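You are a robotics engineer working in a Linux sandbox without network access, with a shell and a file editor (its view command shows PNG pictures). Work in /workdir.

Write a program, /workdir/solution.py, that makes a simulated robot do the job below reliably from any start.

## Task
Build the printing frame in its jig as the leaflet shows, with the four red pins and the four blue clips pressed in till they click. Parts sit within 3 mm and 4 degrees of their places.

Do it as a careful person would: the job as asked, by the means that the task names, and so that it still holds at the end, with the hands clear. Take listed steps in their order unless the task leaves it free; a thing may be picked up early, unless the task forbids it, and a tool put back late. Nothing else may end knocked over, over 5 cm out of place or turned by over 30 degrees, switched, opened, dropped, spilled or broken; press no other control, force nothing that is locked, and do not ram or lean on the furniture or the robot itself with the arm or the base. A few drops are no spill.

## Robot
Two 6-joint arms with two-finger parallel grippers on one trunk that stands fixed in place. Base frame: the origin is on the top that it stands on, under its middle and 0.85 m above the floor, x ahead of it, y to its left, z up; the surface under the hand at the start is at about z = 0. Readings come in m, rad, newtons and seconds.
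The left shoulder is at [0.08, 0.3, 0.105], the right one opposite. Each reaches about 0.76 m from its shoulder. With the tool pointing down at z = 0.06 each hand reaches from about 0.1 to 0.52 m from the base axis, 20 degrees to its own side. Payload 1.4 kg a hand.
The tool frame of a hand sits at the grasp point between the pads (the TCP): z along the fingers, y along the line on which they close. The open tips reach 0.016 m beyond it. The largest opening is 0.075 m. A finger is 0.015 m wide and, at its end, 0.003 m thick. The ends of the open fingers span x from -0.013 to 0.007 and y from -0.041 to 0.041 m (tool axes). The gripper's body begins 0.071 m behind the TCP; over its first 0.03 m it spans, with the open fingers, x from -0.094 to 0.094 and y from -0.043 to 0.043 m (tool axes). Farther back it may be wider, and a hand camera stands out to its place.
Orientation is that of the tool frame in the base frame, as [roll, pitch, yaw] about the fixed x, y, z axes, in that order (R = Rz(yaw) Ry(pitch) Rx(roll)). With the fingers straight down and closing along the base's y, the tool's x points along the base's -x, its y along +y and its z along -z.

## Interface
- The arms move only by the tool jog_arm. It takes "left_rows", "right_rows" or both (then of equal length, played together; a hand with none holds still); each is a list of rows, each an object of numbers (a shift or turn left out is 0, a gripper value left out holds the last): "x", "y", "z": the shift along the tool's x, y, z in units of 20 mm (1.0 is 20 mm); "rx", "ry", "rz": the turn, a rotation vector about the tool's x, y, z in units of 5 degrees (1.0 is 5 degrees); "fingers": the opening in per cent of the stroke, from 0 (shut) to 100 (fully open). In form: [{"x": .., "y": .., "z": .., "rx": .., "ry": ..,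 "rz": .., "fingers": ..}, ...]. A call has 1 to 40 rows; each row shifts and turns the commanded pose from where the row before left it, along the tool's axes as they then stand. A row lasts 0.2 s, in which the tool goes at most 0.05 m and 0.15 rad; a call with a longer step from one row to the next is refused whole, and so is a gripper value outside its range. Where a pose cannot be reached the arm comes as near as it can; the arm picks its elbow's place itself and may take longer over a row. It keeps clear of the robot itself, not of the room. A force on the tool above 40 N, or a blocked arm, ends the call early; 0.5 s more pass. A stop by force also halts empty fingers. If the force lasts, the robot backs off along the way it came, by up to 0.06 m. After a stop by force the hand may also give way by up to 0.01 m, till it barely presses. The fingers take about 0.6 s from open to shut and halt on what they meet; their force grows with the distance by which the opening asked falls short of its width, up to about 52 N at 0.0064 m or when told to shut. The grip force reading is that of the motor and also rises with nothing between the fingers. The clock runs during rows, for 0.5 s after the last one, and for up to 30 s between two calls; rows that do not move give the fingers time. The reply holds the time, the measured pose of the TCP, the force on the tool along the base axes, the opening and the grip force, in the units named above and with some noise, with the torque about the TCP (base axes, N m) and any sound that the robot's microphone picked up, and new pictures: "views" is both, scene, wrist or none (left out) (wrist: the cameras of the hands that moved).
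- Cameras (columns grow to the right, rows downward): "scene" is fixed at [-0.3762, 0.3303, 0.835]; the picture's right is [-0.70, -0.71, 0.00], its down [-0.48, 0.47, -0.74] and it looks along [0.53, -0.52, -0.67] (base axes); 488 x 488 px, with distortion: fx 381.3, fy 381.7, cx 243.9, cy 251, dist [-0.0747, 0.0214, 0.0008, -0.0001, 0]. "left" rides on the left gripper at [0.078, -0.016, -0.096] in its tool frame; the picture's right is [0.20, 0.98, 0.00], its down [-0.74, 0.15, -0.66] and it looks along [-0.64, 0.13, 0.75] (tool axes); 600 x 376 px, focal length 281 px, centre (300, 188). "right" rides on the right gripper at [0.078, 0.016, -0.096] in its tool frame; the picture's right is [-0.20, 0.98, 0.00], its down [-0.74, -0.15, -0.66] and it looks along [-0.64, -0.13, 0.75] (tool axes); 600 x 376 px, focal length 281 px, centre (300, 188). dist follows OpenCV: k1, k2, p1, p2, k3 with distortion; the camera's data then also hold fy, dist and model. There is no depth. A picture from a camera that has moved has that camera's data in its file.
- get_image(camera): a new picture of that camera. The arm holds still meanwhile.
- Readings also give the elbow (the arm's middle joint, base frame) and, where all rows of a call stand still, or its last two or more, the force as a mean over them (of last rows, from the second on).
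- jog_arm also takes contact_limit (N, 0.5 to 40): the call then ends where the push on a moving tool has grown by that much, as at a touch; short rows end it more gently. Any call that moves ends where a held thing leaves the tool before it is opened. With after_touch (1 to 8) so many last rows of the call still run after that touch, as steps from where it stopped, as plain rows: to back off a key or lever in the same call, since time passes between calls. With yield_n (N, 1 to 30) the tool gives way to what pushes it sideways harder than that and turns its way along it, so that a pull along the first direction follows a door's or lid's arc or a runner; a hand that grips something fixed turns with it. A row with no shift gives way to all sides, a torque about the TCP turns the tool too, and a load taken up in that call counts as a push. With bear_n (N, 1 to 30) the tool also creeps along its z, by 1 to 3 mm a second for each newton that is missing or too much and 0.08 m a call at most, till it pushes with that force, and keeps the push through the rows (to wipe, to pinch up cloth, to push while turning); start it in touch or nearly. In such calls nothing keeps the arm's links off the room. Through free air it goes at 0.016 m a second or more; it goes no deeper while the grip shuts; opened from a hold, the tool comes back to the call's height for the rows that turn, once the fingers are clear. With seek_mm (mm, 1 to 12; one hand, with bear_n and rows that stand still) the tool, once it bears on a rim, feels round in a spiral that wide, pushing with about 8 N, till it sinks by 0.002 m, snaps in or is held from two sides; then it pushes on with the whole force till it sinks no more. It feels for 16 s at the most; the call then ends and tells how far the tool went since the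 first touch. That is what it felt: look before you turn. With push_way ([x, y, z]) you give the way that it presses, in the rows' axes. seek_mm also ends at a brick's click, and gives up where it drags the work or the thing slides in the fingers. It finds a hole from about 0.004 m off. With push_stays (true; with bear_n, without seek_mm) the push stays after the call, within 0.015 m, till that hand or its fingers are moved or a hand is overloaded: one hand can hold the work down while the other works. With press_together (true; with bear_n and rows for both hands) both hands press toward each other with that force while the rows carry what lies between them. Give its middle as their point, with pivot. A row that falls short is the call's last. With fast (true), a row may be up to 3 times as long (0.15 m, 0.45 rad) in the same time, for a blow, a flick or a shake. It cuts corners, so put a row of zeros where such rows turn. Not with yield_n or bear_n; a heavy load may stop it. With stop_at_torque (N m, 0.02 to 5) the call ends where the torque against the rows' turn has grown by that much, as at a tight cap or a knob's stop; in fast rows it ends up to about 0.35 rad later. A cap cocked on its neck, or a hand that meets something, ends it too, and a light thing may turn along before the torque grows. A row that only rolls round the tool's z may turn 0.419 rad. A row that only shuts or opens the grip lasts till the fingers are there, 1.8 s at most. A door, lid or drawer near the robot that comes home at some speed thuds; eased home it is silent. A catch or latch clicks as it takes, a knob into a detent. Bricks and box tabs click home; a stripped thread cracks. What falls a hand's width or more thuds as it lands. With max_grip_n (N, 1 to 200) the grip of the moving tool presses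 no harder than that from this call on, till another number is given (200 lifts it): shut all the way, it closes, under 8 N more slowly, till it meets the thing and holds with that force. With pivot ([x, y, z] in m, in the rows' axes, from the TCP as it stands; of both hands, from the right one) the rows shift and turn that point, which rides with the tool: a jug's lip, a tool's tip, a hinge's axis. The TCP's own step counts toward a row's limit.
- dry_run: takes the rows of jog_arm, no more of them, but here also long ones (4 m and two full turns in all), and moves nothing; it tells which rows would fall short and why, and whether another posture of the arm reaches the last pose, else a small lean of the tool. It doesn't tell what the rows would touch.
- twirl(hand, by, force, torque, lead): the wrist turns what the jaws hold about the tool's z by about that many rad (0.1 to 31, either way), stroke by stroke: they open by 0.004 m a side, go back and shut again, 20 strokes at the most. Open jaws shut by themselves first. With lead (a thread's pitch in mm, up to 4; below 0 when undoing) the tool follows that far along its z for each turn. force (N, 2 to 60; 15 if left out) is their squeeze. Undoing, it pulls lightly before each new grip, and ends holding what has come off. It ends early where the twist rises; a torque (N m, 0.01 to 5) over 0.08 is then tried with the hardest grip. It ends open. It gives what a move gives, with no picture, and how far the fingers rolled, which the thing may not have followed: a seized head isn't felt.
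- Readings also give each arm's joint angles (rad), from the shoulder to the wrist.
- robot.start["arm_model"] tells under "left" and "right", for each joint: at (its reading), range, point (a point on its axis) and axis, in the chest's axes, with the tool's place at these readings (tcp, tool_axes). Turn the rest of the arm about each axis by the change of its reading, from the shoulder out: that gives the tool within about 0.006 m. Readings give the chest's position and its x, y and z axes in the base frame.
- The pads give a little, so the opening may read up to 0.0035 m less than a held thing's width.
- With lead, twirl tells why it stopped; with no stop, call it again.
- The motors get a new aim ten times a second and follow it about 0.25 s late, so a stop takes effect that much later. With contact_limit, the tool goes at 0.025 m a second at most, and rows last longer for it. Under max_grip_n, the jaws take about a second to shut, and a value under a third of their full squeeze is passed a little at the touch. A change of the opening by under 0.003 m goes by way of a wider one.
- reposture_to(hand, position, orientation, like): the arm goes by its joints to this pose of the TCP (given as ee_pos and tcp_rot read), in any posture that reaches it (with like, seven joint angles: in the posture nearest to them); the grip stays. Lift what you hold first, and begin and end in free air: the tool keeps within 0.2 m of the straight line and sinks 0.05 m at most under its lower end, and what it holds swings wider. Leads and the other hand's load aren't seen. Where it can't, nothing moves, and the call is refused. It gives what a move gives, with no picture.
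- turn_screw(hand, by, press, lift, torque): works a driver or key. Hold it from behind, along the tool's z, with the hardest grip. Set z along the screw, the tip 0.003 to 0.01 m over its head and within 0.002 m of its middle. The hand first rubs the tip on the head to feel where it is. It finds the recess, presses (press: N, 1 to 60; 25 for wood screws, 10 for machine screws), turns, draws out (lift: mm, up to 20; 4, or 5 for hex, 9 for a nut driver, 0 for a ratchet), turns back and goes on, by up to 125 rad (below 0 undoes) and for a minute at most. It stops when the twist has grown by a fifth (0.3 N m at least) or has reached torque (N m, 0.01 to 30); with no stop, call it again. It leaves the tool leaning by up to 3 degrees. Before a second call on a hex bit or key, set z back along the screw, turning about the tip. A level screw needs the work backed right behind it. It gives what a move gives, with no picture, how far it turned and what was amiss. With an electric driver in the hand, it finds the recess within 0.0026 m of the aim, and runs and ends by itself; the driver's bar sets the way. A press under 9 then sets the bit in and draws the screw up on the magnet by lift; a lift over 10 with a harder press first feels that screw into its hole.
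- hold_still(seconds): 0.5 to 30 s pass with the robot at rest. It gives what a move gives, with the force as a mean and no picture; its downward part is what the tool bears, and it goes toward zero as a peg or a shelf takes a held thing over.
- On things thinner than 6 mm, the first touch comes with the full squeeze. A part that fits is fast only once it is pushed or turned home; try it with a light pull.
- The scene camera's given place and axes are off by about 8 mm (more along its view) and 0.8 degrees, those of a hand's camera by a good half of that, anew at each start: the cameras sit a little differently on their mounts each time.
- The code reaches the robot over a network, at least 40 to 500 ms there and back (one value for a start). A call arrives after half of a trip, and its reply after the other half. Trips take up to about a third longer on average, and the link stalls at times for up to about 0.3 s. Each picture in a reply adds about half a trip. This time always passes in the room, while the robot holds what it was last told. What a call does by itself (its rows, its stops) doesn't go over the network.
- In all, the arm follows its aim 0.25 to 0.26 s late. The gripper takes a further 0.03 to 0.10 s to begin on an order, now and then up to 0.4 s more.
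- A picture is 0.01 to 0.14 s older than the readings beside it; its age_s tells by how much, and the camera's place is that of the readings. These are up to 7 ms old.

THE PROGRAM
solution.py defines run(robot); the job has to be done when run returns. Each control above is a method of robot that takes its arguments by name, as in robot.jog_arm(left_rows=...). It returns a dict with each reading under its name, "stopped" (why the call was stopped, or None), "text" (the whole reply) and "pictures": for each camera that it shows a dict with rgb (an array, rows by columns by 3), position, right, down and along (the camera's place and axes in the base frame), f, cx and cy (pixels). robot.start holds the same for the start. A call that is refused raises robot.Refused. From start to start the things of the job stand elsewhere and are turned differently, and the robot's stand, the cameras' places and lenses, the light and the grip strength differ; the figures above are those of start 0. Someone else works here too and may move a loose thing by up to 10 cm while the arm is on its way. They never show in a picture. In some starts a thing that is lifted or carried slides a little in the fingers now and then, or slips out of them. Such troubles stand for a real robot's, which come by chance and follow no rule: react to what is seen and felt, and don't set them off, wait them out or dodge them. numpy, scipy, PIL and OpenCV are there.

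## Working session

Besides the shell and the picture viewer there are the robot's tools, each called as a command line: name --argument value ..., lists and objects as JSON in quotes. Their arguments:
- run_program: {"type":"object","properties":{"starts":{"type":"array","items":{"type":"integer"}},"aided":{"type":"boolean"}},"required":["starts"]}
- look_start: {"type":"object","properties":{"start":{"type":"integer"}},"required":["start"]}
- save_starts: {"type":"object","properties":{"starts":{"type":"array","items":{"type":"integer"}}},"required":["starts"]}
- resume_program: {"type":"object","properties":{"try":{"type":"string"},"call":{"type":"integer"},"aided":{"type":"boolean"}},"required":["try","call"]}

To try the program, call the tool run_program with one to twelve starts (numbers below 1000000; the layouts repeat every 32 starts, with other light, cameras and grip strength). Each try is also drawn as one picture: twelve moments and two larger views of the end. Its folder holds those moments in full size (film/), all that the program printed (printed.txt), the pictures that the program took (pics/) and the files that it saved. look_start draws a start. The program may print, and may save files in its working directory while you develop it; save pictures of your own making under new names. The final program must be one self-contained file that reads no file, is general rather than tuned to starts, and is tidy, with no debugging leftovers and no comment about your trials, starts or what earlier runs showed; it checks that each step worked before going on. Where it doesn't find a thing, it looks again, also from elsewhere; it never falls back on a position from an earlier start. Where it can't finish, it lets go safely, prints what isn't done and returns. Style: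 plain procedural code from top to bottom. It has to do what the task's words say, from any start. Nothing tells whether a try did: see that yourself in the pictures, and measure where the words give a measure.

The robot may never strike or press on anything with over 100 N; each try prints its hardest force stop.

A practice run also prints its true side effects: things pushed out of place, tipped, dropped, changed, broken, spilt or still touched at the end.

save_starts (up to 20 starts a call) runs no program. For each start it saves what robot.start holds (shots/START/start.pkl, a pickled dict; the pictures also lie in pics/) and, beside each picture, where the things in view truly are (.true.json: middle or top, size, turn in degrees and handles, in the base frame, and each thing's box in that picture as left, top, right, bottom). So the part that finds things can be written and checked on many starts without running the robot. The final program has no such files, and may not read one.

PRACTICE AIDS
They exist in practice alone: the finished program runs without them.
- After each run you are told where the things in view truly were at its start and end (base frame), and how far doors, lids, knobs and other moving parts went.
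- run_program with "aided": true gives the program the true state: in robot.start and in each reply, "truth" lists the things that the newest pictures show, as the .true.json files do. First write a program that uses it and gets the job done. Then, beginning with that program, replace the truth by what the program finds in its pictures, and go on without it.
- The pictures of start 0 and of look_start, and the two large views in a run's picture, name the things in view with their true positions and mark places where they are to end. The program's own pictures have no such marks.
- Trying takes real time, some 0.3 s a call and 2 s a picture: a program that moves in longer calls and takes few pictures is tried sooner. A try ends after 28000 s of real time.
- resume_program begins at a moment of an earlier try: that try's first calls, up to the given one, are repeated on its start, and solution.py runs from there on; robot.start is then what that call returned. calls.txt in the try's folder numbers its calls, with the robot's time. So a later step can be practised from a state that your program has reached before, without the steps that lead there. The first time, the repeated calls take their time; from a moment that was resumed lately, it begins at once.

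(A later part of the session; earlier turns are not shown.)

```bash
cd /workdir && cat src/32_search* src/35_looking* src/40_survey*
```

```text
# ---------------------------------------------------------------- searching by colour

CELL = 2.5 * MM


def likeness(view, colour):
    """How well each pixel has a colour, from 0 to 1."""
    hue, leeway, palest, deepest, strength = colour
    hsv = cv2.cvtColor(cv2.GaussianBlur(np.float32(view.rgb), (0, 0), 0.55), cv2.COLOR_RGB2HSV)
    off, saturation = np.abs((hsv[..., 0] - hue + 180) % 360 - 180), hsv[..., 1]
    return np.clip(np.min([2 - 1.5 * off / leeway, 0.5 + (saturation - palest) / 0.1,
                           0.5 + (deepest - saturation) / 0.1, saturation * hsv[..., 2] / strength], 0), 0, 1)


def unblocked(view):
    """1 where the picture is not taken up by the hand."""
    height, width = view.rgb.shape[:2]
    pixels = np.stack(np.meshgrid(np.arange(2, width, 5), np.arange(2, height, 5)), -1)
    rays = np.c_[(pixels.reshape(-1, 2) - view.centre) / view.focal, np.ones(pixels.size // 2)]
    blocked = hidden(view.camera[:3, 3], placed(view.camera, rays), view.tool, view.hand, 1.5 * MM)
    return cv2.resize(np.uint8(~blocked).reshape(pixels.shape[:2]), (width, height))


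def unexplained(view, parts):
    """0 where the picture shows one of these parts, else 1."""
    mask = np.ones(view.rgb.shape[:2], np.float32)
    for body in (placed(part.pose, body) for part in parts for body in part.shape.bodies):
        pixels, depth = project(view, body)
        if depth.min() > 0.03:
            cv2.fillConvexPoly(mask, cv2.convexHull(np.int32(pixels)), 0)
    return cv2.erode(mask, np.ones((5, 5)))


def from_above(views, colour, level, area, known=()):
    """A map of the area at this height: toward 1 where the views show the colour other than on known parts,
    -1 where they do not, 0 if unseen."""
    xs, ys = (np.arange(low, high, CELL) for low, high in area.T)
    points = np.stack(np.meshgrid(xs, ys, [level], indexing="ij"), -1)[:, :, 0]
    total, weights = np.zeros(points.shape[:2]), np.full(points.shape[:2], 0.02)
    for view in views:
        pixels, depth = project(view, points)
        steepness = (view.camera[2, 3] - level) / length(points - view.camera[:3, 3])
        weight = sample(view.unblocked, pixels) * in_picture(view, pixels, 1) * (depth > 0.03) * steepness ** 4
        total += weight * (2 * sample(likeness(view, colour) * unexplained(view, known), pixels) - 1)
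        weights += weight
    return np.float32(total / weights)


def patches_like(ground, area, size, fringe, count):
    """The places (score, x, y, yaw) where the map best shows a rectangle of this size with a bare fringe."""
    half = int((length(size) / 2 + fringe) / CELL) + 1
    offsets = np.stack(np.meshgrid(*[np.arange(-half, half + 1) * CELL] * 2, indexing="ij"), -1)
    yaws = np.linspace(0, np.pi, int(np.clip(3 * (size[0] - size[1]) / CELL / 2, 1, 48)), endpoint=False)
    best, turn = np.full(ground.shape, -1, np.float32), np.zeros(ground.shape)
    for yaw in yaws:
        outside = (np.abs(offsets @ flat_pose(0, 0, 0, yaw)[:2, :2]) - np.array(size) / 2).max(-1)
        inner, outer = outside < 0, (outside > CELL) & (outside < CELL + fringe)
        kernel = np.float32(inner / inner.sum() - outer / outer.sum()) / 2
        score = cv2.filter2D(ground, -1, kernel, borderType=cv2.BORDER_CONSTANT)
        best, turn = np.maximum(best, score), np.where(score > best, yaw, turn)
    found = []
    for _ in range(count):
        row, column = np.unravel_index(best.argmax(), best.shape)
        found.append((best[row, column], *(area[0] + CELL * np.array([row, column])), turn[row, column]))
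        along = 0.4 * (size[0] - size[1]) / CELL * np.array([np.sin(found[-1][3]), np.cos(found[-1][3])])
        ends = [tuple(np.rint((column, row) + side * along).astype(int).tolist()) for side in (1, -1)]
        cv2.line(best, *ends, -1, int(1.3 * size[1] / CELL))
    return found


def best_views(views, part, count):
    """The views of one arm that show most of a part, and largest."""
    points = placed(part.pose, 0.8 * part.shape.corners + 0.2 * part.shape.corners.mean(0))
    worth = []
    for view in views:
        pixels, depth = project(view, points)
        shown = sample(view.unblocked, pixels[None])[0] * in_picture(view, pixels, 3) * (depth > 0.03)
        steepness = view.camera[2, 3] / length(points - view.camera[:3, 3])
        worth.append((shown * steepness / length(points - view.camera[:3, 3])).mean())
    ranked = [views[k] for k in np.argsort(worth)[::-1] if worth[k] > max(0.3, 0.35 * max(worth))]
    return [view for view in ranked if view.side == ranked[0].side][:count]


def landmark(kind):
    """The point of a part that shows best from above."""
    return np.array([0, 0, 27 * MM]) if kind == "pin" else SHAPES[kind].middle


def ways_to_lie(kind, x, y, yaw, ground):
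    """Poses in which a part may lie round this point of the map, the likely ones first."""
    turns = {"long bar": [(0, 0), (0, np.pi)], "short bar": [(0, 0), (0, np.pi)],
             "clip": [(0, 0), (25 * DEG, 0), (-25 * DEG, 0)],
             "pin": [(0, 0), (np.pi, 0)] + [(roll * DEG, spin * DEG) for roll, step in ((90, 18), (55, 60))
                                            for spin in range(0, 360, step)]}.get(kind, [(0, 0)])
    shape, poses = SHAPES[kind], []
    for roll, spin in turns:
        frame = flat_pose(0, 0, 0, yaw + spin) @ pose(turn=(roll, 0, 0))
        frame[:2, 3] = np.array([x, y]) - placed(frame, landmark(kind))[:2]
        poses.append(raised(frame, ground - lowest(frame, shape.corners)))
    return poses


def overlap(one, other):
    """Whether two parts would take up the same room."""
    points = placed(inverse(other.pose) @ one.pose, 0.7 * one.shape.corners + 0.3 * one.shape.middle)
    points = np.vstack([points, (points + points[::-1]) / 2, (points + points.mean(0)) / 2])
    return any((points @ walls[:, :3].T + walls[:, 3]).max(1).min() < -2 * MM for walls in other.shape.solids)


def is_good(seen, quality=0.6, hits=15):
    return seen.quality > quality and seen.hits > hits


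def credit(kind, seen):
    """A fit's quality, less for a pin that neither stands nor lies."""
    return seen.quality - 0.15 * (kind == "pin" and 0.35 < abs(seen.pose[2, 2]) < 0.94)


def tidied(kind, frame):
    """A roll that is too small to be measured is taken as none, and likewise a pin's tilt from standing or lying.
    A pin's x is taken level, as it is round."""
    if kind != "pin":
        roll, top = np.arcsin(frame[2, 1]), np.array([0, 0, SHAPES[kind].middle[2] * 1.6])
        return frame @ pose(top, (-roll, 0, 0)) @ pose(-top) if abs(roll) < 4 * DEG and kind != "mesh" else frame
    axis, head = frame[:3, 2], placed(frame, landmark(kind))
    tilt = next((rest for rest in (0, 90.5 * DEG) if abs(tilt_of(frame) - rest) < 4 * DEG), tilt_of(frame))
    return pose(head, (0, 0, np.arctan2(axis[0], -axis[1]) * (tilt > 0))) @ pose(turn=(tilt, 0, 0)) @ pose(-landmark(kind))


def best_fit(kind, views, guesses, doubt, reach, others, enough=0.85):
    """The best fit from several guesses. The two likeliest are fitted anew, a bar also shifted along itself or turned."""
    fits, changes = [], [(0, 0)]
    if "bar" in kind:
        changes += [(9, 0), (-9, 0), (0, 6), (0, -6), (20, 0), (-20, 0), (33, 0), (-33, 0)]
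    for _ in range(2):
        for guess in guesses:
            fits.append(fit(SHAPES[kind], views, guess, doubt, reach, others))
            if fits[-1].quality > enough:
                return fits[-1]
        likely = [seen.pose for seen in sorted(fits, key=lambda seen: -seen.hits)[:2] if seen.hits > 6]
        guesses = [frame @ flat_pose(shift * MM, 0, 0, turn * DEG) for shift, turn in changes for frame in likely]
    return max(fits, key=lambda seen: credit(kind, seen))


def locate(kind, views, guesses, others):
    """The best fit to all the views, begun from each of the first few alone."""
    fits, doubt = [], KINDS[kind].doubt
    for view in views[:3]:
        fits.append(fit(SHAPES[kind], views, best_fit(kind, [view], guesses, doubt, 9, others).pose, doubt, 9, others))
        if credit(kind, fits[-1]) > 0.8:
            break
    return max(fits, key=lambda seen: credit(kind, seen), default=None)


def find_parts(job, views, kind, grounds):
    """New parts of a kind that the views show lying at about these heights, the surest first."""
    facts, others, spots, found = KINDS[kind], [job.jig, *job.parts], [], []
    support = widened(np.maximum(relief(others), BOARD), 4)
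    same_colour = [part for part in job.parts if KINDS[part.kind].colour == facts.colour]
    for ground, level in itertools.product(grounds, facts.levels):
        colours = from_above(views, facts.colour, ground + level, WORK_AREA, same_colour)
        spots += [(*spot, ground) for spot in patches_like(colours, WORK_AREA, facts.patch, 6 * MM, 2 * facts.count + 4)]
    for score, x, y, yaw, ground in sorted(spots, reverse=True):
        alike = stock(job, kind) + [part for quality, part in found if quality > 0.8]
        if score < 0.2 or job.arms[0].walls[cells(np.array([x, y]))] > 0.04 or any(
                length(middle(part)[:2] - (x, y)) < 15 * MM for part in alike):
            continue
        guesses = ways_to_lie(kind, x, y, yaw, ground)
        if clash(support, guesses[0], SHAPES[kind].skin) > -10 * MM:
            seen = locate(kind, best_views(views, new_part(kind, guesses[0]), 4), guesses, others)
            if seen and is_good(seen) and clash(support, seen.pose, SHAPES[kind].skin) > -7 * MM:
                found.append((seen.quality, new_part(kind, tidied(kind, seen.pose))))
    kept = []
    for _, part in sorted(found, key=lambda f: -f[0]):
        if not any(overlap(part, other) for other in kept + others):
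            kept.append(part)
    return kept


def board_heights(views):
    """A map of the ground, which is raised where the green boards lie."""
    green = cv2.morphologyEx(np.uint8(from_above(views, GREEN, BOARD, WORK_AREA) > 0.2), cv2.MORPH_OPEN, np.ones((3, 3)))
    green = cv2.morphologyEx(green, cv2.MORPH_CLOSE, np.ones((19, 19)))
    return cv2.resize(np.float32(green * BOARD), MAP_X.shape[::-1], interpolation=cv2.INTER_NEAREST)
# ---------------------------------------------------------------- looking

def camera_on(arm, errors):
    return nudged(arm.mount, errors[MOUNT])


def aim_view(arm, view):
    """Gives a view the poses that follow from the arm's calibration as it now stands."""
    view.tool = true_tool(arm, arm.errors, view.readings, view.way)
    view.camera = view.tool @ camera_on(arm, arm.errors)
    return view


def developed(view):
    """Marks where a view shows the hand, and smooths the picture and takes out its colour cast, as the hand is grey."""
    view.unblocked = unblocked(view)
    grey = np.median(view.rgb[cv2.erode(1 - view.unblocked, np.ones((41, 41))) > 0] + 3.0, axis=0)
    view.rgb = cv2.convertScaleAbs(cv2.GaussianBlur(view.rgb * np.clip(grey.mean() / grey, 0.85, 1.15), (0, 0), 0.6))
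    return view


def look(arm):
    """The picture that came with the last move, or else a new one."""
    if arm.picture is None:
        send(arm, [], picture=True)
    picture, arm.picture = arm.picture, None
    hand = [walls_of(points) for points in finger_parts(arm.gap) + [box_corners(HAND_BODY[0])]]
    return developed(aim_view(arm, SimpleNamespace(
        rgb=picture["rgb"], focal=picture["f"], centre=np.array([picture["cx"], picture["cy"]]) - 0.5,
        slack=1.5, side=arm.side, readings=arm.readings, way=arm.way, hand=hand)))


def viewpoints(arm, target, distances, above_centre=0.3):
    """Reachable tool poses that show the target above the fingers, their angles and the sight's slant."""
    slants = [(0, 0)] + [(slant * DEG, side) for slant in (15, 30, 45, 58) for side in np.arange(12) * np.pi / 6]
    grid = np.array([(*s, spin, d) for s in slants for spin in np.arange(18) * np.pi / 9 for d in distances])
    slant, side, spin, distance = grid.T
    sight = Rotation.from_euler("ZYZ", np.c_[side, np.pi - slant, spin])
    cameras = np.tile(np.eye(4), (len(grid), 1, 1))
    cameras[:, :3, :3] = (sight * Rotation.from_rotvec((-above_centre, 0, 0))).as_matrix()
    cameras[:, :3, 3] = target - sight.apply((0, 0, 1)) * distance[:, None]
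    tools = cameras @ inverse(camera_on(arm, arm.errors))
    angles = angles_for(arm, tools)
    good = (joint_room(arm, angles) > 0.06) & (np.abs(angles[:, 4] - np.pi / 2) < 0.8) & (tools[:, 2, 2] < -0.4)
    good[good] = clash(np.maximum(widened(arm.walls, 25), CLEAR_HEIGHT), tools[good], bulk(arm)) < 0
    good &= body_room(arm, angles) > 25 * MM
    if not good.any():
        raise Stuck(f"the {arm.name} arm has no place to look from")
    return tools[good], angles[good], slant[good]


def sight_worth(cameras, points):
    """How well each camera pose shows each point past the shut fingers: 1 from straight above and near."""
    rays = points - cameras[..., None, :3, 3]
    across, down, depth = np.moveaxis(rays @ cameras[..., :3, :3], -1, 0)
    across, down = np.abs(across) / np.maximum(depth, 0.01), down / np.maximum(depth, 0.01)
    shown = (across < 1) & (np.abs(down) < 0.6) & (across > 0.62 * down + 0.17)
    return shown * (rays[..., 2] / length(rays)) ** 2 * np.minimum(1, 0.3 / length(rays)) ** 2


def look_at(arm, target, distance, avoid=()):
    """Looks at a point from as steeply above as the arm can, and from elsewhere than the views to avoid."""
    tools, angles, slant = viewpoints(arm, target, distance * np.array([0.75, 1, 1.2, 1.5, 2]))
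    eyes = (tools @ camera_on(arm, arm.errors))[:, :3, 3]
    cost = slant + 2 * np.abs(np.log(length(eyes - target) / distance)) + 0.1 * length(angles - angles_of(arm))
    for view in avoid:
        cost += 1.5 * np.exp(-(length(eyes - view.camera[:3, 3]) / (0.4 * distance)) ** 2)
    travel(arm, tools[cost.argmin()], opening=0 if arm.load is None else None, picture=True)
    return look(arm)


# ---------------------------------------------------------------- calibration on the jig

def camera_slopes(arm, view):
    """How the view's camera moves, in its own axes, for one spread of each error."""
    def camera(errors):
        return true_tool(arm, errors, view.readings, view.way) @ camera_on(arm, errors)
    here = camera(arm.errors)
    return np.array([between(here, camera(arm.errors + step)) for step in np.diag(ERROR_SPREAD) * 0.01]).T / 0.01


def carried_over(frame):
    """Turns a small step in the axes of a pose's parent into the same step in the pose's axes."""
    back = frame[:3, :3].T
    return np.block([[back, back @ np.cross(frame[:3, 3], np.eye(3))], [np.zeros((3, 3)), back]])


def adjust(arm, sightings, jig, jig_doubt):
    """Fits the arm's errors, and the jig's place on the table, to all the arm's sightings of the jig."""
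    noise = np.diag(np.array([0.3, 0.3, 0.3, 1.2, 1.2, 1.2]) ** 2) * 1e-6
    for _ in range(3):
        information = np.eye(33)
        pull = np.r_[(USUAL_ERRORS - arm.errors) / ERROR_SPREAD, 0, 0, 0]
        for view, seen, certainty in sightings:
            expected = inverse(aim_view(arm, view).camera) @ jig.pose
            carry = carried_over(expected)
            slope = np.c_[-carry @ camera_slopes(arm, view), np.eye(6)[:, [0, 1, 5]] * jig_doubt]
            weight = np.linalg.inv(np.linalg.inv(certainty / 4 + np.eye(6)) + carry @ noise @ carry.T)
            misfit = between(expected, seen)
            if len(sightings) > 3:
                weight /= 1 + misfit @ weight @ misfit / 40
            information += slope.T @ weight @ slope
            pull += slope.T @ weight @ misfit
        step = np.linalg.solve(information, pull)
        arm.errors = arm.errors + step[:30] * ERROR_SPREAD
        jig.pose = nudged(jig.pose, np.eye(6)[:, [0, 1, 5]] @ (step[30:] * jig_doubt))


def plate_guesses(views, count):
    area = np.array([(0.02, -0.65), (0.62, 0.35)])
    found = patches_like(from_above(views, BROWN, PLATE * MM, area), area, (0.29, 0.23), 12 * MM, count)
    return [flat_pose(x, y, 0, yaw) for score, x, y, yaw in found if score > 0.2]


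def sight_jig(view, guess):
    """The jig's pose in a view of an arm that may still be far off, or None."""
    doubt, best = np.array([0.015, 0.015, 0.015, 0.06, 0.06, 0.08]), None
    starts = [guess] + [nudged(g, (0, 0, 0, 0, 0, np.pi * (g[:3, 0] @ guess[:3, 0] < 0))) for g in plate_guesses([view], 1)]
    for start, reach in itertools.product(starts, (0, 12, 30)):
        rough = fit(SHAPES["plate"], [view], start, doubt, reach).pose if reach else start
        seen = fit(SHAPES["jig"], [view], rough, doubt, 8)
        if best is None or seen.hits > best.hits:
            best = seen
        if best.quality > 0.8:
            break
    return best if best.quality > 0.6 and best.hits > 90 else None


def find_jig(job, arm):
    views = []
    for x, y in 2 * [(0.3, -0.17), (0.3, -0.3), (0.3, -0.05)]:
        views.append(look_at(arm, np.array([x, y, 0]), 0.33, views))
        for guess in plate_guesses(views, 2):
            seen = sight_jig(views[-1], guess)
            if seen:
                job.jig = job.work = new_part("jig", flat_pose(*seen.pose[:2, 3], 0, yaw_of(seen.pose)))
                return
    raise Stuck("the jig was not found")


def calibrate(job, arm, jig_doubt):
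    """Looks at the jig from postures that differ as much as can be, and fits the arm's errors to what it sees."""
    sightings, postures = [], [angles_of(arm)]
    stops = np.array([body.mean(0) for body in SHAPES["jig"].bodies[:-1]])
    for _ in range(16):
        tools, angles, slant = viewpoints(arm, job.jig.pose[:3, 3], (0.24, 0.28, 0.32, 0.37), 0.25)
        shown = (sight_worth(tools @ camera_on(arm, arm.errors), placed(job.jig.pose, stops)) > 0).sum(1)
        fresh = np.min([length((angles - posture) * (1, 1, 1, 2, 2, 0.7)) for posture in postures], 0)
        best = np.argmax(fresh - 0.4 * np.clip(9 - shown, 0, None) - 3 * np.clip(slant - 46 * DEG, 0, None))
        postures.append(angles[best])
        travel(arm, tools[best], opening=0, picture=True)
        view = look(arm)
        seen = sight_jig(view, job.jig.pose)
        if seen:
            sightings.append((view, inverse(view.camera) @ seen.pose, seen.information))
            adjust(arm, sightings, job.jig, jig_doubt)
        if len(sightings) == 8:
            return [aim_view(arm, view) for view, _, _ in sightings]
    raise Stuck(f"the {arm.name} arm could not be calibrated on the jig")
# ---------------------------------------------------------------- finding the parts

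SPOTS = np.array([(x, y, 0.02) for x in np.arange(0.04, 0.7, 0.03) for y in np.arange(-0.82, 0.4, 0.03)
                  if 0.1 < np.hypot(x - FOOT[0], abs(y) - FOOT[1]) < 0.66])
GROUNDS = np.array([4, 18, 38]) * MM
NEARNESS = np.exp(-(length(SPOTS[:, None] - SPOTS) / 0.06) ** 2) / 12


def stock(job, kind):
    return [part for part in job.parts if part.kind == kind]


def loose(job, kind):
    return [part for part in stock(job, kind) if not part.seat]


def lacking(job, kind):
    return KINDS[kind].count - len(stock(job, kind))


def nearer_arm(job, point):
    return job.arms[int(point[1] > 0)]


def look_down_on(job, point, distance, avoid=()):
    arm = nearer_arm(job, point)
    make_way(job, arm)
    return look_at(arm, point, distance, avoid)


def look_over(job, wants, arm=None):
    """Takes the picture that shows most of the spots that are still wanted, and lowers their wants."""
    focus, wanted = (NEARNESS @ wants).argmax(), wants.copy()
    wants *= 1 - 3 * NEARNESS[focus]
    arm = arm or nearer_arm(job, SPOTS[focus])
    foot = foot_of(arm)
    target = foot + (SPOTS[focus] - foot) * max(1, 0.22 / length(SPOTS[focus] - foot))
    tools, angles, _ = viewpoints(arm, target, (0.22, 0.28, 0.34, 0.42))
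    worth = sight_worth(tools @ camera_on(arm, arm.errors), SPOTS)
    best = np.argmax(worth @ wanted * (1 - 0.04 * length(angles - angles_of(arm))))
    np.minimum(wants, wanted * (1 - 0.8 * worth[best]), out=wants)
    make_way(job, arm)
    travel(arm, tools[best], opening=0, picture=True)
    return look(arm)


def open_spots(job):
    return 1.0 * (job.arms[0].walls[cells(SPOTS)] < 0)


def survey(job):
    """Calibrates each arm, has it look over its side of the table, and notes the parts and the boards."""
    right, left = job.arms
    park(left)
    find_jig(job, right)
    right.walls = left.walls = walls_round(job.jig.pose[:2, 3], job.arms)
    views = []
    for arm in job.arms:
        make_way(job, arm)
        views += calibrate(job, arm, np.array([0.05, 0.05, 0.2]) * (arm is right))
        right.walls = left.walls = walls_round(job.jig.pose[:2, 3], job.arms)
        wants = open_spots(job) * ((SPOTS[:, 1] > 0) == (arm is left))
        wants *= np.prod([1 - 0.6 * sight_worth(view.camera, SPOTS) for view in views], 0)
        while (NEARNESS @ wants).max() > 0.2:
            with contextlib.suppress(Stuck):
                views.append(look_over(job, wants, arm))
    job.ground = board_heights(views)
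    for kind in KINDS:
        job.parts += find_parts(job, views, kind, GROUNDS[:1])[:lacking(job, kind)]
    search(job, KINDS)


def confirm(job, view, hint):
    """Takes up a part that one picture seems to show, if another from elsewhere bears it out."""
    pair = [view, look_down_on(job, middle(hint), 0.14 + hint.shape.size, [view])]
    job.parts += [part for part in find_parts(job, pair, hint.kind, GROUNDS)
                  if length(middle(part) - middle(hint)) < 0.05][:min(1, lacking(job, hint.kind))]


def search(job, kinds):
    """Looks for the missing parts of these kinds: first where one was last known, then all over the table."""
    wants = open_spots(job)
    if job.last_loss is not None:
        wants *= 1 + 8 * np.exp(-(length(SPOTS[:, :2] - job.last_loss) / 0.14) ** 2)
    while any(lacking(job, kind) for kind in kinds) and (NEARNESS @ wants).max() > 0.08:
        with contextlib.suppress(Stuck):
            view = look_over(job, wants)
            for kind in (kind for kind in kinds if lacking(job, kind)):
                for hint in find_parts(job, [view], kind, GROUNDS)[:lacking(job, kind)]:
                    confirm(job, view, hint)
    job.last_loss = None
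```

```bash
cd /workdir && cat src/50_plans*
```

```text
# ---------------------------------------------------------------- choosing grasps and goals

HOVER, LET_GO_GAP, EMPTY_GAP, DETOUR = 45 * MM, 8 * MM, 4 * MM, 6.0


def pinch(point, spin, tilt, depth):
    """The tool's pose in a part's frame when the pads close on a point with the tips that far beyond it."""
    pad_middle = np.array([2.35 - depth / 3, 0, TIP / MM - depth]) * MM
    return flat_pose(*np.multiply(point, MM), spin * DEG) @ pose(turn=(0, np.pi + tilt * DEG, 0)) @ pose(-pad_middle)


def span(shape, tool):
    """How far the fingers have to be open, in mm, to have a part between them."""
    x, y, z = placed(inverse(tool), np.vstack([shape.corners, shape.rims[:, 0]])).T / MM
    far, near, _ = finger_cut(z)
    return 2 * np.abs(y[(z < TIP / MM) & (x > far - 1) & (x < near + 1) & (np.abs(y) < 60)]).max(initial=0)


def grasp_table(kind, pinches, depths, tilts, skews=(0,)):
    """All grasps that follow from (point, spin, width, cost), less deep or less open at a further cost.

    A skewed grasp comes down across the part, which the closing fingers then turn into the pose that is held.
    """
    rows = []
    for (point, spin, width, cost), tilt, skew, depth in itertools.product(pinches, tilts, skews, depths):
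        tool, held = pinch(point, spin + skew, tilt, depth), pinch(point, spin, tilt, depth)
        needed = max(width, span(SHAPES[kind], tool)) if skew else width
        cost += abs(skew) / 15 + 0.8 * (depth < max(depths))
        rows += [(tool, held, width * MM, min((needed + extra) * MM, STROKE), cost + 0.6 * (extra < 16))
                 for extra in (16, 8) if needed + extra < STROKE / MM + 2]
    return SimpleNamespace(**dict(zip(("pose", "held", "width", "opening", "cost"), map(np.array, zip(*rows)))))


def either_way(*angles):
    return sorted({sign * angle for angle in angles for sign in (1, -1)}, key=abs)


def bar_pinches(places, best):
    return [((x * side, 0, 12), spin, 30, abs(x - best) / 20) for x in places for spin, side in ((0, -1), (180, 1))]


def clip_pinches(places):
    return ([((x, 0, 5), spin, 22, abs(x) / 18) for x in places for spin in (0, 180)]
            + [((0, 0, 5), spin, 60, 1.5) for spin in (90, 270)])


# For each kind: the usual grasps first, then those for a part that none of these can take.
TILTS, STEEP_TILTS = either_way(0, 10, 20, 28, 35), either_way(0, 15, 28, 35, 41, 49, 57)
MESH_PINCHES = [((x, 0, 10), spin, 12, 0) for x in (96.6, -96.6) for spin in (90, -90)]
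PIN_PINCHES = [((0, 0, 27.5), spin, 18, 0) for spin in range(0, 360, 30)]
GRASPS = {kind: [grasp_table(kind, *recipe) for recipe in recipes] for kind, recipes in {
    "long bar": [(bar_pinches(either_way(0, 22, 45), 0), (6, 2), TILTS),
                 (bar_pinches(either_way(0, 30, 60), 0), (6, 2), STEEP_TILTS, either_way(0, 12, 25))],
    "short bar": [(bar_pinches((44, 20, 0, -25), 44), (6, 2), TILTS),
                  (bar_pinches(either_way(0, 30, 60), 0), (6, 2), STEEP_TILTS, either_way(0, 12, 25))],
    "mesh": [(MESH_PINCHES, (4, 2), TILTS), (MESH_PINCHES, (4, 2), STEEP_TILTS, either_way(0, 12))],
    "clip": [(clip_pinches([0]), (3, 1), TILTS),
             (clip_pinches(either_way(0, 18)), (3, 1), STEEP_TILTS, either_way(0, 10, 22, 34, 45, 55))],
    "pin": [(PIN_PINCHES, (4.5, 2.5), TILTS + either_way(*range(40, 155, 5))),
            (PIN_PINCHES[3::6], (4.5, 2.5), either_way(*range(0, 181, 10)), either_way(10, 20, 30)),
            ([((0, 0, 11), spin, 7.8, 2) for spin in (90, 270)], (4.5, 2.5), either_way(*range(80, 181, 5)))]}.items()}
SAME_TURNED = {"long bar": 1, "short bar": 1, "mesh": 2, "clip": 2, "pin": 18}


def way_in(steps, aim, held, released, catch=0):
    """The steps (x, y, z, roll, pitch, yaw) from its goal through which a part goes in, how well it has to be lined up,
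    how far off and how high it may be before and after it is let go, and how far above its seat it rests until pressed."""
    return SimpleNamespace(steps=[pose(np.multiply(step[:3], MM), np.multiply(step[3:] or (0, 0, 0), DEG)) for step in steps],
                           aim=aim * MM, held=np.multiply(held, MM), released=np.multiply(released, MM), catch=catch * MM)


# A short bar dips one end between the long bars, slides up to that one, and then lowers the other end.
# The mesh does the same with a corner of the end by which it is held, and rises a little as it slides, so as not to rub.
WAYS_IN = {"long bar": way_in([(0, 0, 13), (0, 0, -3)], 1.2, (2.8, 5), (2.8, 5)),
           "short bar": way_in([(3, -2, 17, 0, -3.5, 0), (3, -2, 9, 0, -3.5, 0), (-2.5, -2, 9, 0, -3.5, 0),
                                (-2.5, -2, 3), (0, 0, 2), (0, 0, -1.5)], 1.2, (2.5, 5), (2.5, 5)),
           "pin": way_in([(0, 0, 17.5), (0, 0, -3)], 0.7, (8, 7.5), (4.5, 7.5), catch=8.5),
           "mesh": way_in([(-2.5, -2.5, 16, -3.5, 2, 0), (-2.5, -2.5, 6.2, -3.5, 2, 0), (5.5, 5.5, 9.4, -3.5, 2, 0.2),
                           (4, 3, 0.5, 0, 0, 0.2)], 1.5, (4, 12), (2.8, 2.2)),
           "clip": way_in([(0, 0, 11), (0, 0, -2)], 0.6, (2.2, 4.5), (2.2, 4.5), catch=2)}

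# Once let go, the mesh is squared up against the near bar with one finger, and slid along it till the far end is in.
MESH_NUDGES = np.array([(10, 0, 0), (10, -6, 0), (0, -6, 0)]) * MM

# On each try at a hole, a pin is taken to have swung in the fingers by so many degrees.
PIN_SWINGS = 0, 0, 3, -3, 0, 5, -5, 0


def backed_off(tools, distance):
    """Tool poses moved as nearly straight up as the plane of the pads allows."""
    result, way = tools.copy(), (0, 0, 1) - tools[..., :3, 1] * tools[..., 2:3, 1]
    result[..., :3, 3] += distance * way / (length(way)[..., None] + 1e-9)
    return result


def room_round(job, part, tight=False):
    """Maps of what the hand must not touch when it handles this part, and of what it had better keep off.
    In a tight spot it may brush things."""
    solid = np.maximum(relief([job.jig] + [other for other in job.parts if other is not part]), job.arms[0].walls)
    ground = np.maximum(solid, job.ground)
    hard = -widened(-solid, 5) if tight else widened(solid, 1)
    return SimpleNamespace(hard=hard, soft=widened(ground, 3) + 1.5 * MM, ground=ground)


def pose_costs(arm, tools, gaps, room, leeway=0.0):
    """How awkward each tool pose is: endless where the arm cannot get there or the hand would hit something,
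    and higher near the poses in which something has gone wrong."""
    shape, gaps = tools.shape[:-2], np.broadcast_to(gaps, tools.shape[:-2]).ravel()
    tools = tools.reshape(-1, 4, 4)
    angles, above = angles_for(arm, tools), angles_for(arm, backed_off(tools, HOVER))
    margin = np.minimum(joint_room(arm, angles), joint_room(arm, above) + 0.03)
    tilt = np.arccos(np.clip(-tools[:, 2, 2], -1, 1))
    slant = np.arccos(tools[:, 2, :3] @ arm.mount[:3, 3] / length(arm.mount[:3, 3]))
    costs, possible = np.full(len(tools), np.inf), np.flatnonzero((margin > 0.05) & (tilt < 62 * DEG))
    for some in (possible[first:first + 1000] for first in range(0, len(possible), 1000)):
        skin, clearance = hand_skin(gaps[some]), body_room(arm, angles[some])
        free = (clash(room.hard, tools[some], skin) < leeway) & (clearance > -12 * MM - 3 * leeway)
        some, skin, crowding = some[free], skin[free], np.clip(1 - clearance[free] / (20 * MM), 0, None)
        costs[some] = (0.3 * np.clip(clash(room.soft, tools[some], skin) / MM, 0, 10) + 0.06 / margin[some]
                       + 3 * tilt[some] ** 2 + 5 * np.clip(slant[some] - 0.7, 0, None) ** 2 + 0.1 * angles[some, 5] ** 2
                       + 5 * crowding ** 2)
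    for setback in arm.setbacks:
        costs += 3 * np.exp(-(((tools - setback)[:, :3] / (0.4, 0.4, 0.4, 0.08)) ** 2).sum((1, 2)))
    return costs.reshape(shape)


def plan_costs(arm, grasps, starts, goals, room):
    """For each start pose and each grasp: the cost of picking the part up so and taking it to the best goal."""
    costs = pose_costs(arm, starts[:, None] @ grasps.pose, grasps.opening, room) + grasps.cost
    usable = np.isfinite(costs).any(0)
    ends = np.array([goal.pose for goal in goals])[:, None] @ grasps.held[usable]
    placing = pose_costs(arm, ends, grasps.width[usable] + LET_GO_GAP, room)
    costs[:, usable] += np.min([row * (1.5 if goal.seat else 0.5) + goal.cost for row, goal in zip(placing, goals)], 0)
    return costs


def seat_goals(seat):
    """The poses in which a part may be let go in a seat."""
    turns = np.arange(SAME_TURNED[seat.kind]) * 2 * np.pi / SAME_TURNED[seat.kind]
    offsets = [seat.offset @ flat_pose(0, 0, WAYS_IN[seat.kind].catch, turn) for turn in turns]
    return [SimpleNamespace(pose=seat.base.pose @ offset, seat=seat, offset=offset, cost=0.0) for offset in offsets]


def resting_places(job, part, room, count=12):
    """Poses in which the part could lie free and flat near the jig: where it is now, and elsewhere well spread."""
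    low, high = -widened(-room.ground, 24), widened(room.ground, 24)
    taken = widened(relief([other for other in job.parts if other is not part]), 24) > 0
    near = (MAP_X > 0.1) & (MAP_X < job.jig.pose[0, 3] + 0.2) & (np.abs(MAP_Y - job.jig.pose[1, 3]) < 0.42)
    flat = ((high - low < MM) & (high < (PLATE + 1) * MM) & near & ~taken)[::15, ::15]
    places = np.column_stack([values[::15, ::15][flat] for values in (MAP_X, MAP_Y, high)])
    lying = pose(turn=(np.pi / 2 * (part.kind == "pin"), 0, 0)) @ pose(-part.shape.middle)
    lying = raised(lying, -lowest(lying, part.shape.corners))
    frames = np.array([pose(place) for place in places]).reshape(-1, 1, 4, 4) @ [
        flat_pose(0, 0, 0, turn * DEG) @ lying for turn in range(0, 360, 15)]
    free = clash(widened(room.ground, 5), frames, part.shape.skin[::3]) < 0.5 * MM
    chosen, worth = [], free.mean(1) * (1 - length(places - middle(part)))
    for _ in range(min(count, len(places))):
        chosen.append(worth.argmax())
        worth = np.minimum(worth, 6 * length(places - places[chosen[-1]]))
    return frames[chosen][free[chosen]]


def station_goals(job, part, seat, room):
    """Places to put a part down on the way, from which another grasp or the other arm gets it into its seat.
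    A pin that stands on its head is let go leaning, so that it tips onto its side; a clip may be let go on one end."""
    rests, goals = resting_places(job, part, room), []
    if not len(rests):
        return goals
    onward = np.min([plan_costs(arm, GRASPS[part.kind][0], rests, seat_goals(seat), room).min(1) for arm in job.arms], 0)
    leans = [(0, pitch, 0) for pitch in ((0, 12, -12) if part.kind == "clip" else (0,))]
    if part.pose[2, 2] < -0.5:
        rests, onward, leans = rests[::2], onward[::2], [(18, 0, spin) for spin in range(0, 360, 30)]
    for roll, pitch, spin in leans:
        leaning = rests @ pose(turn=(roll * DEG, pitch * DEG, 0)) @ flat_pose(0, 0, 0, spin * DEG)
        leaning[:, 2, 3] += lowest(rests, part.shape.corners) - lowest(leaning, part.shape.corners)
        goals += [SimpleNamespace(pose=rest, seat=None, cost=DETOUR + min(cost, 30) + abs(pitch) / 4)
                  for rest, cost in zip(leaning, onward)]
    return goals


def best_grasp(arms, part, grasps, goals, room):
    """The cost, arm and grasp that are best for taking a part to one of the goals."""
    costs = np.array([plan_costs(arm, grasps, part.pose[None], goals, room)[0] for arm in arms])
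    costs += [0.3 * length(np.nan_to_num(angles_for(arm, part.pose @ grasps.pose) - angles_of(arm))) for arm in arms]
    which, number = np.unravel_index(costs.argmin(), costs.shape)
    return costs.min(), arms[which], SimpleNamespace(**{key: values[number] for key, values in vars(grasps).items()})


def choose_part(job, parts, seats):
    """The loose part that suits the first seat best, given that the others are needed for the other seats."""
    if not parts:
        raise Stuck(f"no loose {seats[0].kind} was found")
    rooms = [room_round(job, part) for part in parts]
    costs = np.array([[best_grasp(job.arms, part, GRASPS[part.kind][0], seat_goals(seat), room)[0]
                       for part, room in zip(parts, rooms)] for seat in seats[:len(parts)]])
    costs = np.minimum(costs, 25)
    costs[0] += [4 * part.failures - 50 * near_seat(part, seats[0]) for part in parts]
    return parts[linear_sum_assignment(costs)[1][0]]


def plan(job, part, seat, arms, tight=False):
    """The arm, grasp and goals for taking a part into a seat, by way of a station if that is better."""
    room, goals = room_round(job, part, tight), seat_goals(seat)
    usual, *unusual = GRASPS[part.kind]
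    cost, arm, grasp = best_grasp(arms, part, usual, goals, room)
    if cost > DETOUR + 4:
        goals += station_goals(job, part, seat, room)
        cost, arm, grasp = best_grasp(arms, part, usual, goals, room)
    for grasps in unusual:
        if cost > 3 * DETOUR:
            cost, arm, grasp = min((cost, arm, grasp), best_grasp(arms, part, grasps, goals, room), key=lambda best: best[0])
    if np.isfinite(cost):
        return SimpleNamespace(arm=arm, grasp=grasp, goals=goals, room=room, cost=cost)
    if tight or not part.failures:
        raise Stuck(f"no way to grasp the {part.kind} was found")
    return plan(job, part, seat, arms, tight=True)


def best_goal(job, arm, seat, course):
    """The best goal for the part as it really sits in the fingers."""
    def costs(goals):
        tools = np.array([goal.pose for goal in goals]) @ inverse(arm.grip)
        placing = pose_costs(arm, tools, arm.gap + LET_GO_GAP, course.room, 2.5 * MM)
        placing += 0.02 * length(np.nan_to_num(angles_for(arm, tools) - angles_of(arm)))
        return [cost * (1.5 if goal.seat else 0.5) + goal.cost for cost, goal in zip(placing, goals)]
    goals = course.goals
    if min(costs(goals)) > course.cost + DETOUR:
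        goals = seat_goals(seat) + station_goals(job, arm.load, seat, course.room)
    if not np.isfinite(min(costs(goals))):
        raise Stuck(f"the {arm.load.kind} cannot be set down as it is held")
    return goals[np.argmin(costs(goals))]


# ---------------------------------------------------------------- the seats

def new_seat(kind, base, offset):
    """A place for a part: a pose in the frame of the jig or of the bar that takes it."""
    return SimpleNamespace(kind=kind, base=base, offset=offset)


def seat_pose(seat):
    return seat.base.pose @ seat.offset


def near_seat(part, seat):
    return length(middle(part) - placed(seat_pose(seat), part.shape.middle)) < 25 * MM


def pinned_frame(job):
    """The frame as one body, where its bars were last seen. Its parts take their poses from it."""
    in_jig, bars = inverse(job.jig.pose), [stock(job, kind) for kind in ("short bar", "long bar")]
    x, y = (np.mean([(in_jig @ bar.pose)[k, 3] for bar in bars[k]]) for k in (0, 1))
    yaw = np.mean([np.arctan(np.tan(yaw_of(in_jig @ bar.pose))) for bar in bars[1]])
    frame = new_part("frame", job.jig.pose @ flat_pose(x, y, 0, yaw))
    for part in (part for kind in IN_FRAME for part in stock(job, kind)):
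        part.pose = min((frame.pose @ place for place in PLACES[part.kind]), key=lambda p: length((p - part.pose)[:3, 3]))
    return frame


def seats_for(job, kind):
    """The seats for a kind of part as the frame now stands, in the order in which they are filled."""
    if kind == "long bar":
        seats = [new_seat(kind, job.jig, place) for place in PLACES[kind]]
    elif kind == "short bar":
        holes = np.vstack([placed(inverse(job.jig.pose) @ bar.pose, [(x * MM, 0, 0) for x in (-115, 115)])
                           for bar in stock(job, "long bar")])
        seats = []
        for side in (1, -1):
            first, last = sorted(holes[holes[:, 0] * side > 0], key=lambda hole: hole[1] * side)
            frame = flat_pose(*(first + last)[:2] / 2, PLATE * MM, np.arctan2(*(last - first)[1::-1]))
            seats.append(new_seat(kind, job.jig, frame))
    elif kind == "pin":
        seats = [new_seat(kind, bar, pose((x * MM, 0, 2 * MM))) for bar in stock(job, "short bar") for x in (-85, 85)]
    else:
        job.work = pinned_frame(job)
        seats = [new_seat(kind, job.work, place) for place in PLACES[kind]]
    return sorted(seats, key=lambda seat: seat_pose(seat)[1, 3] - 0.3 * seat_pose(seat)[0, 3])
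```

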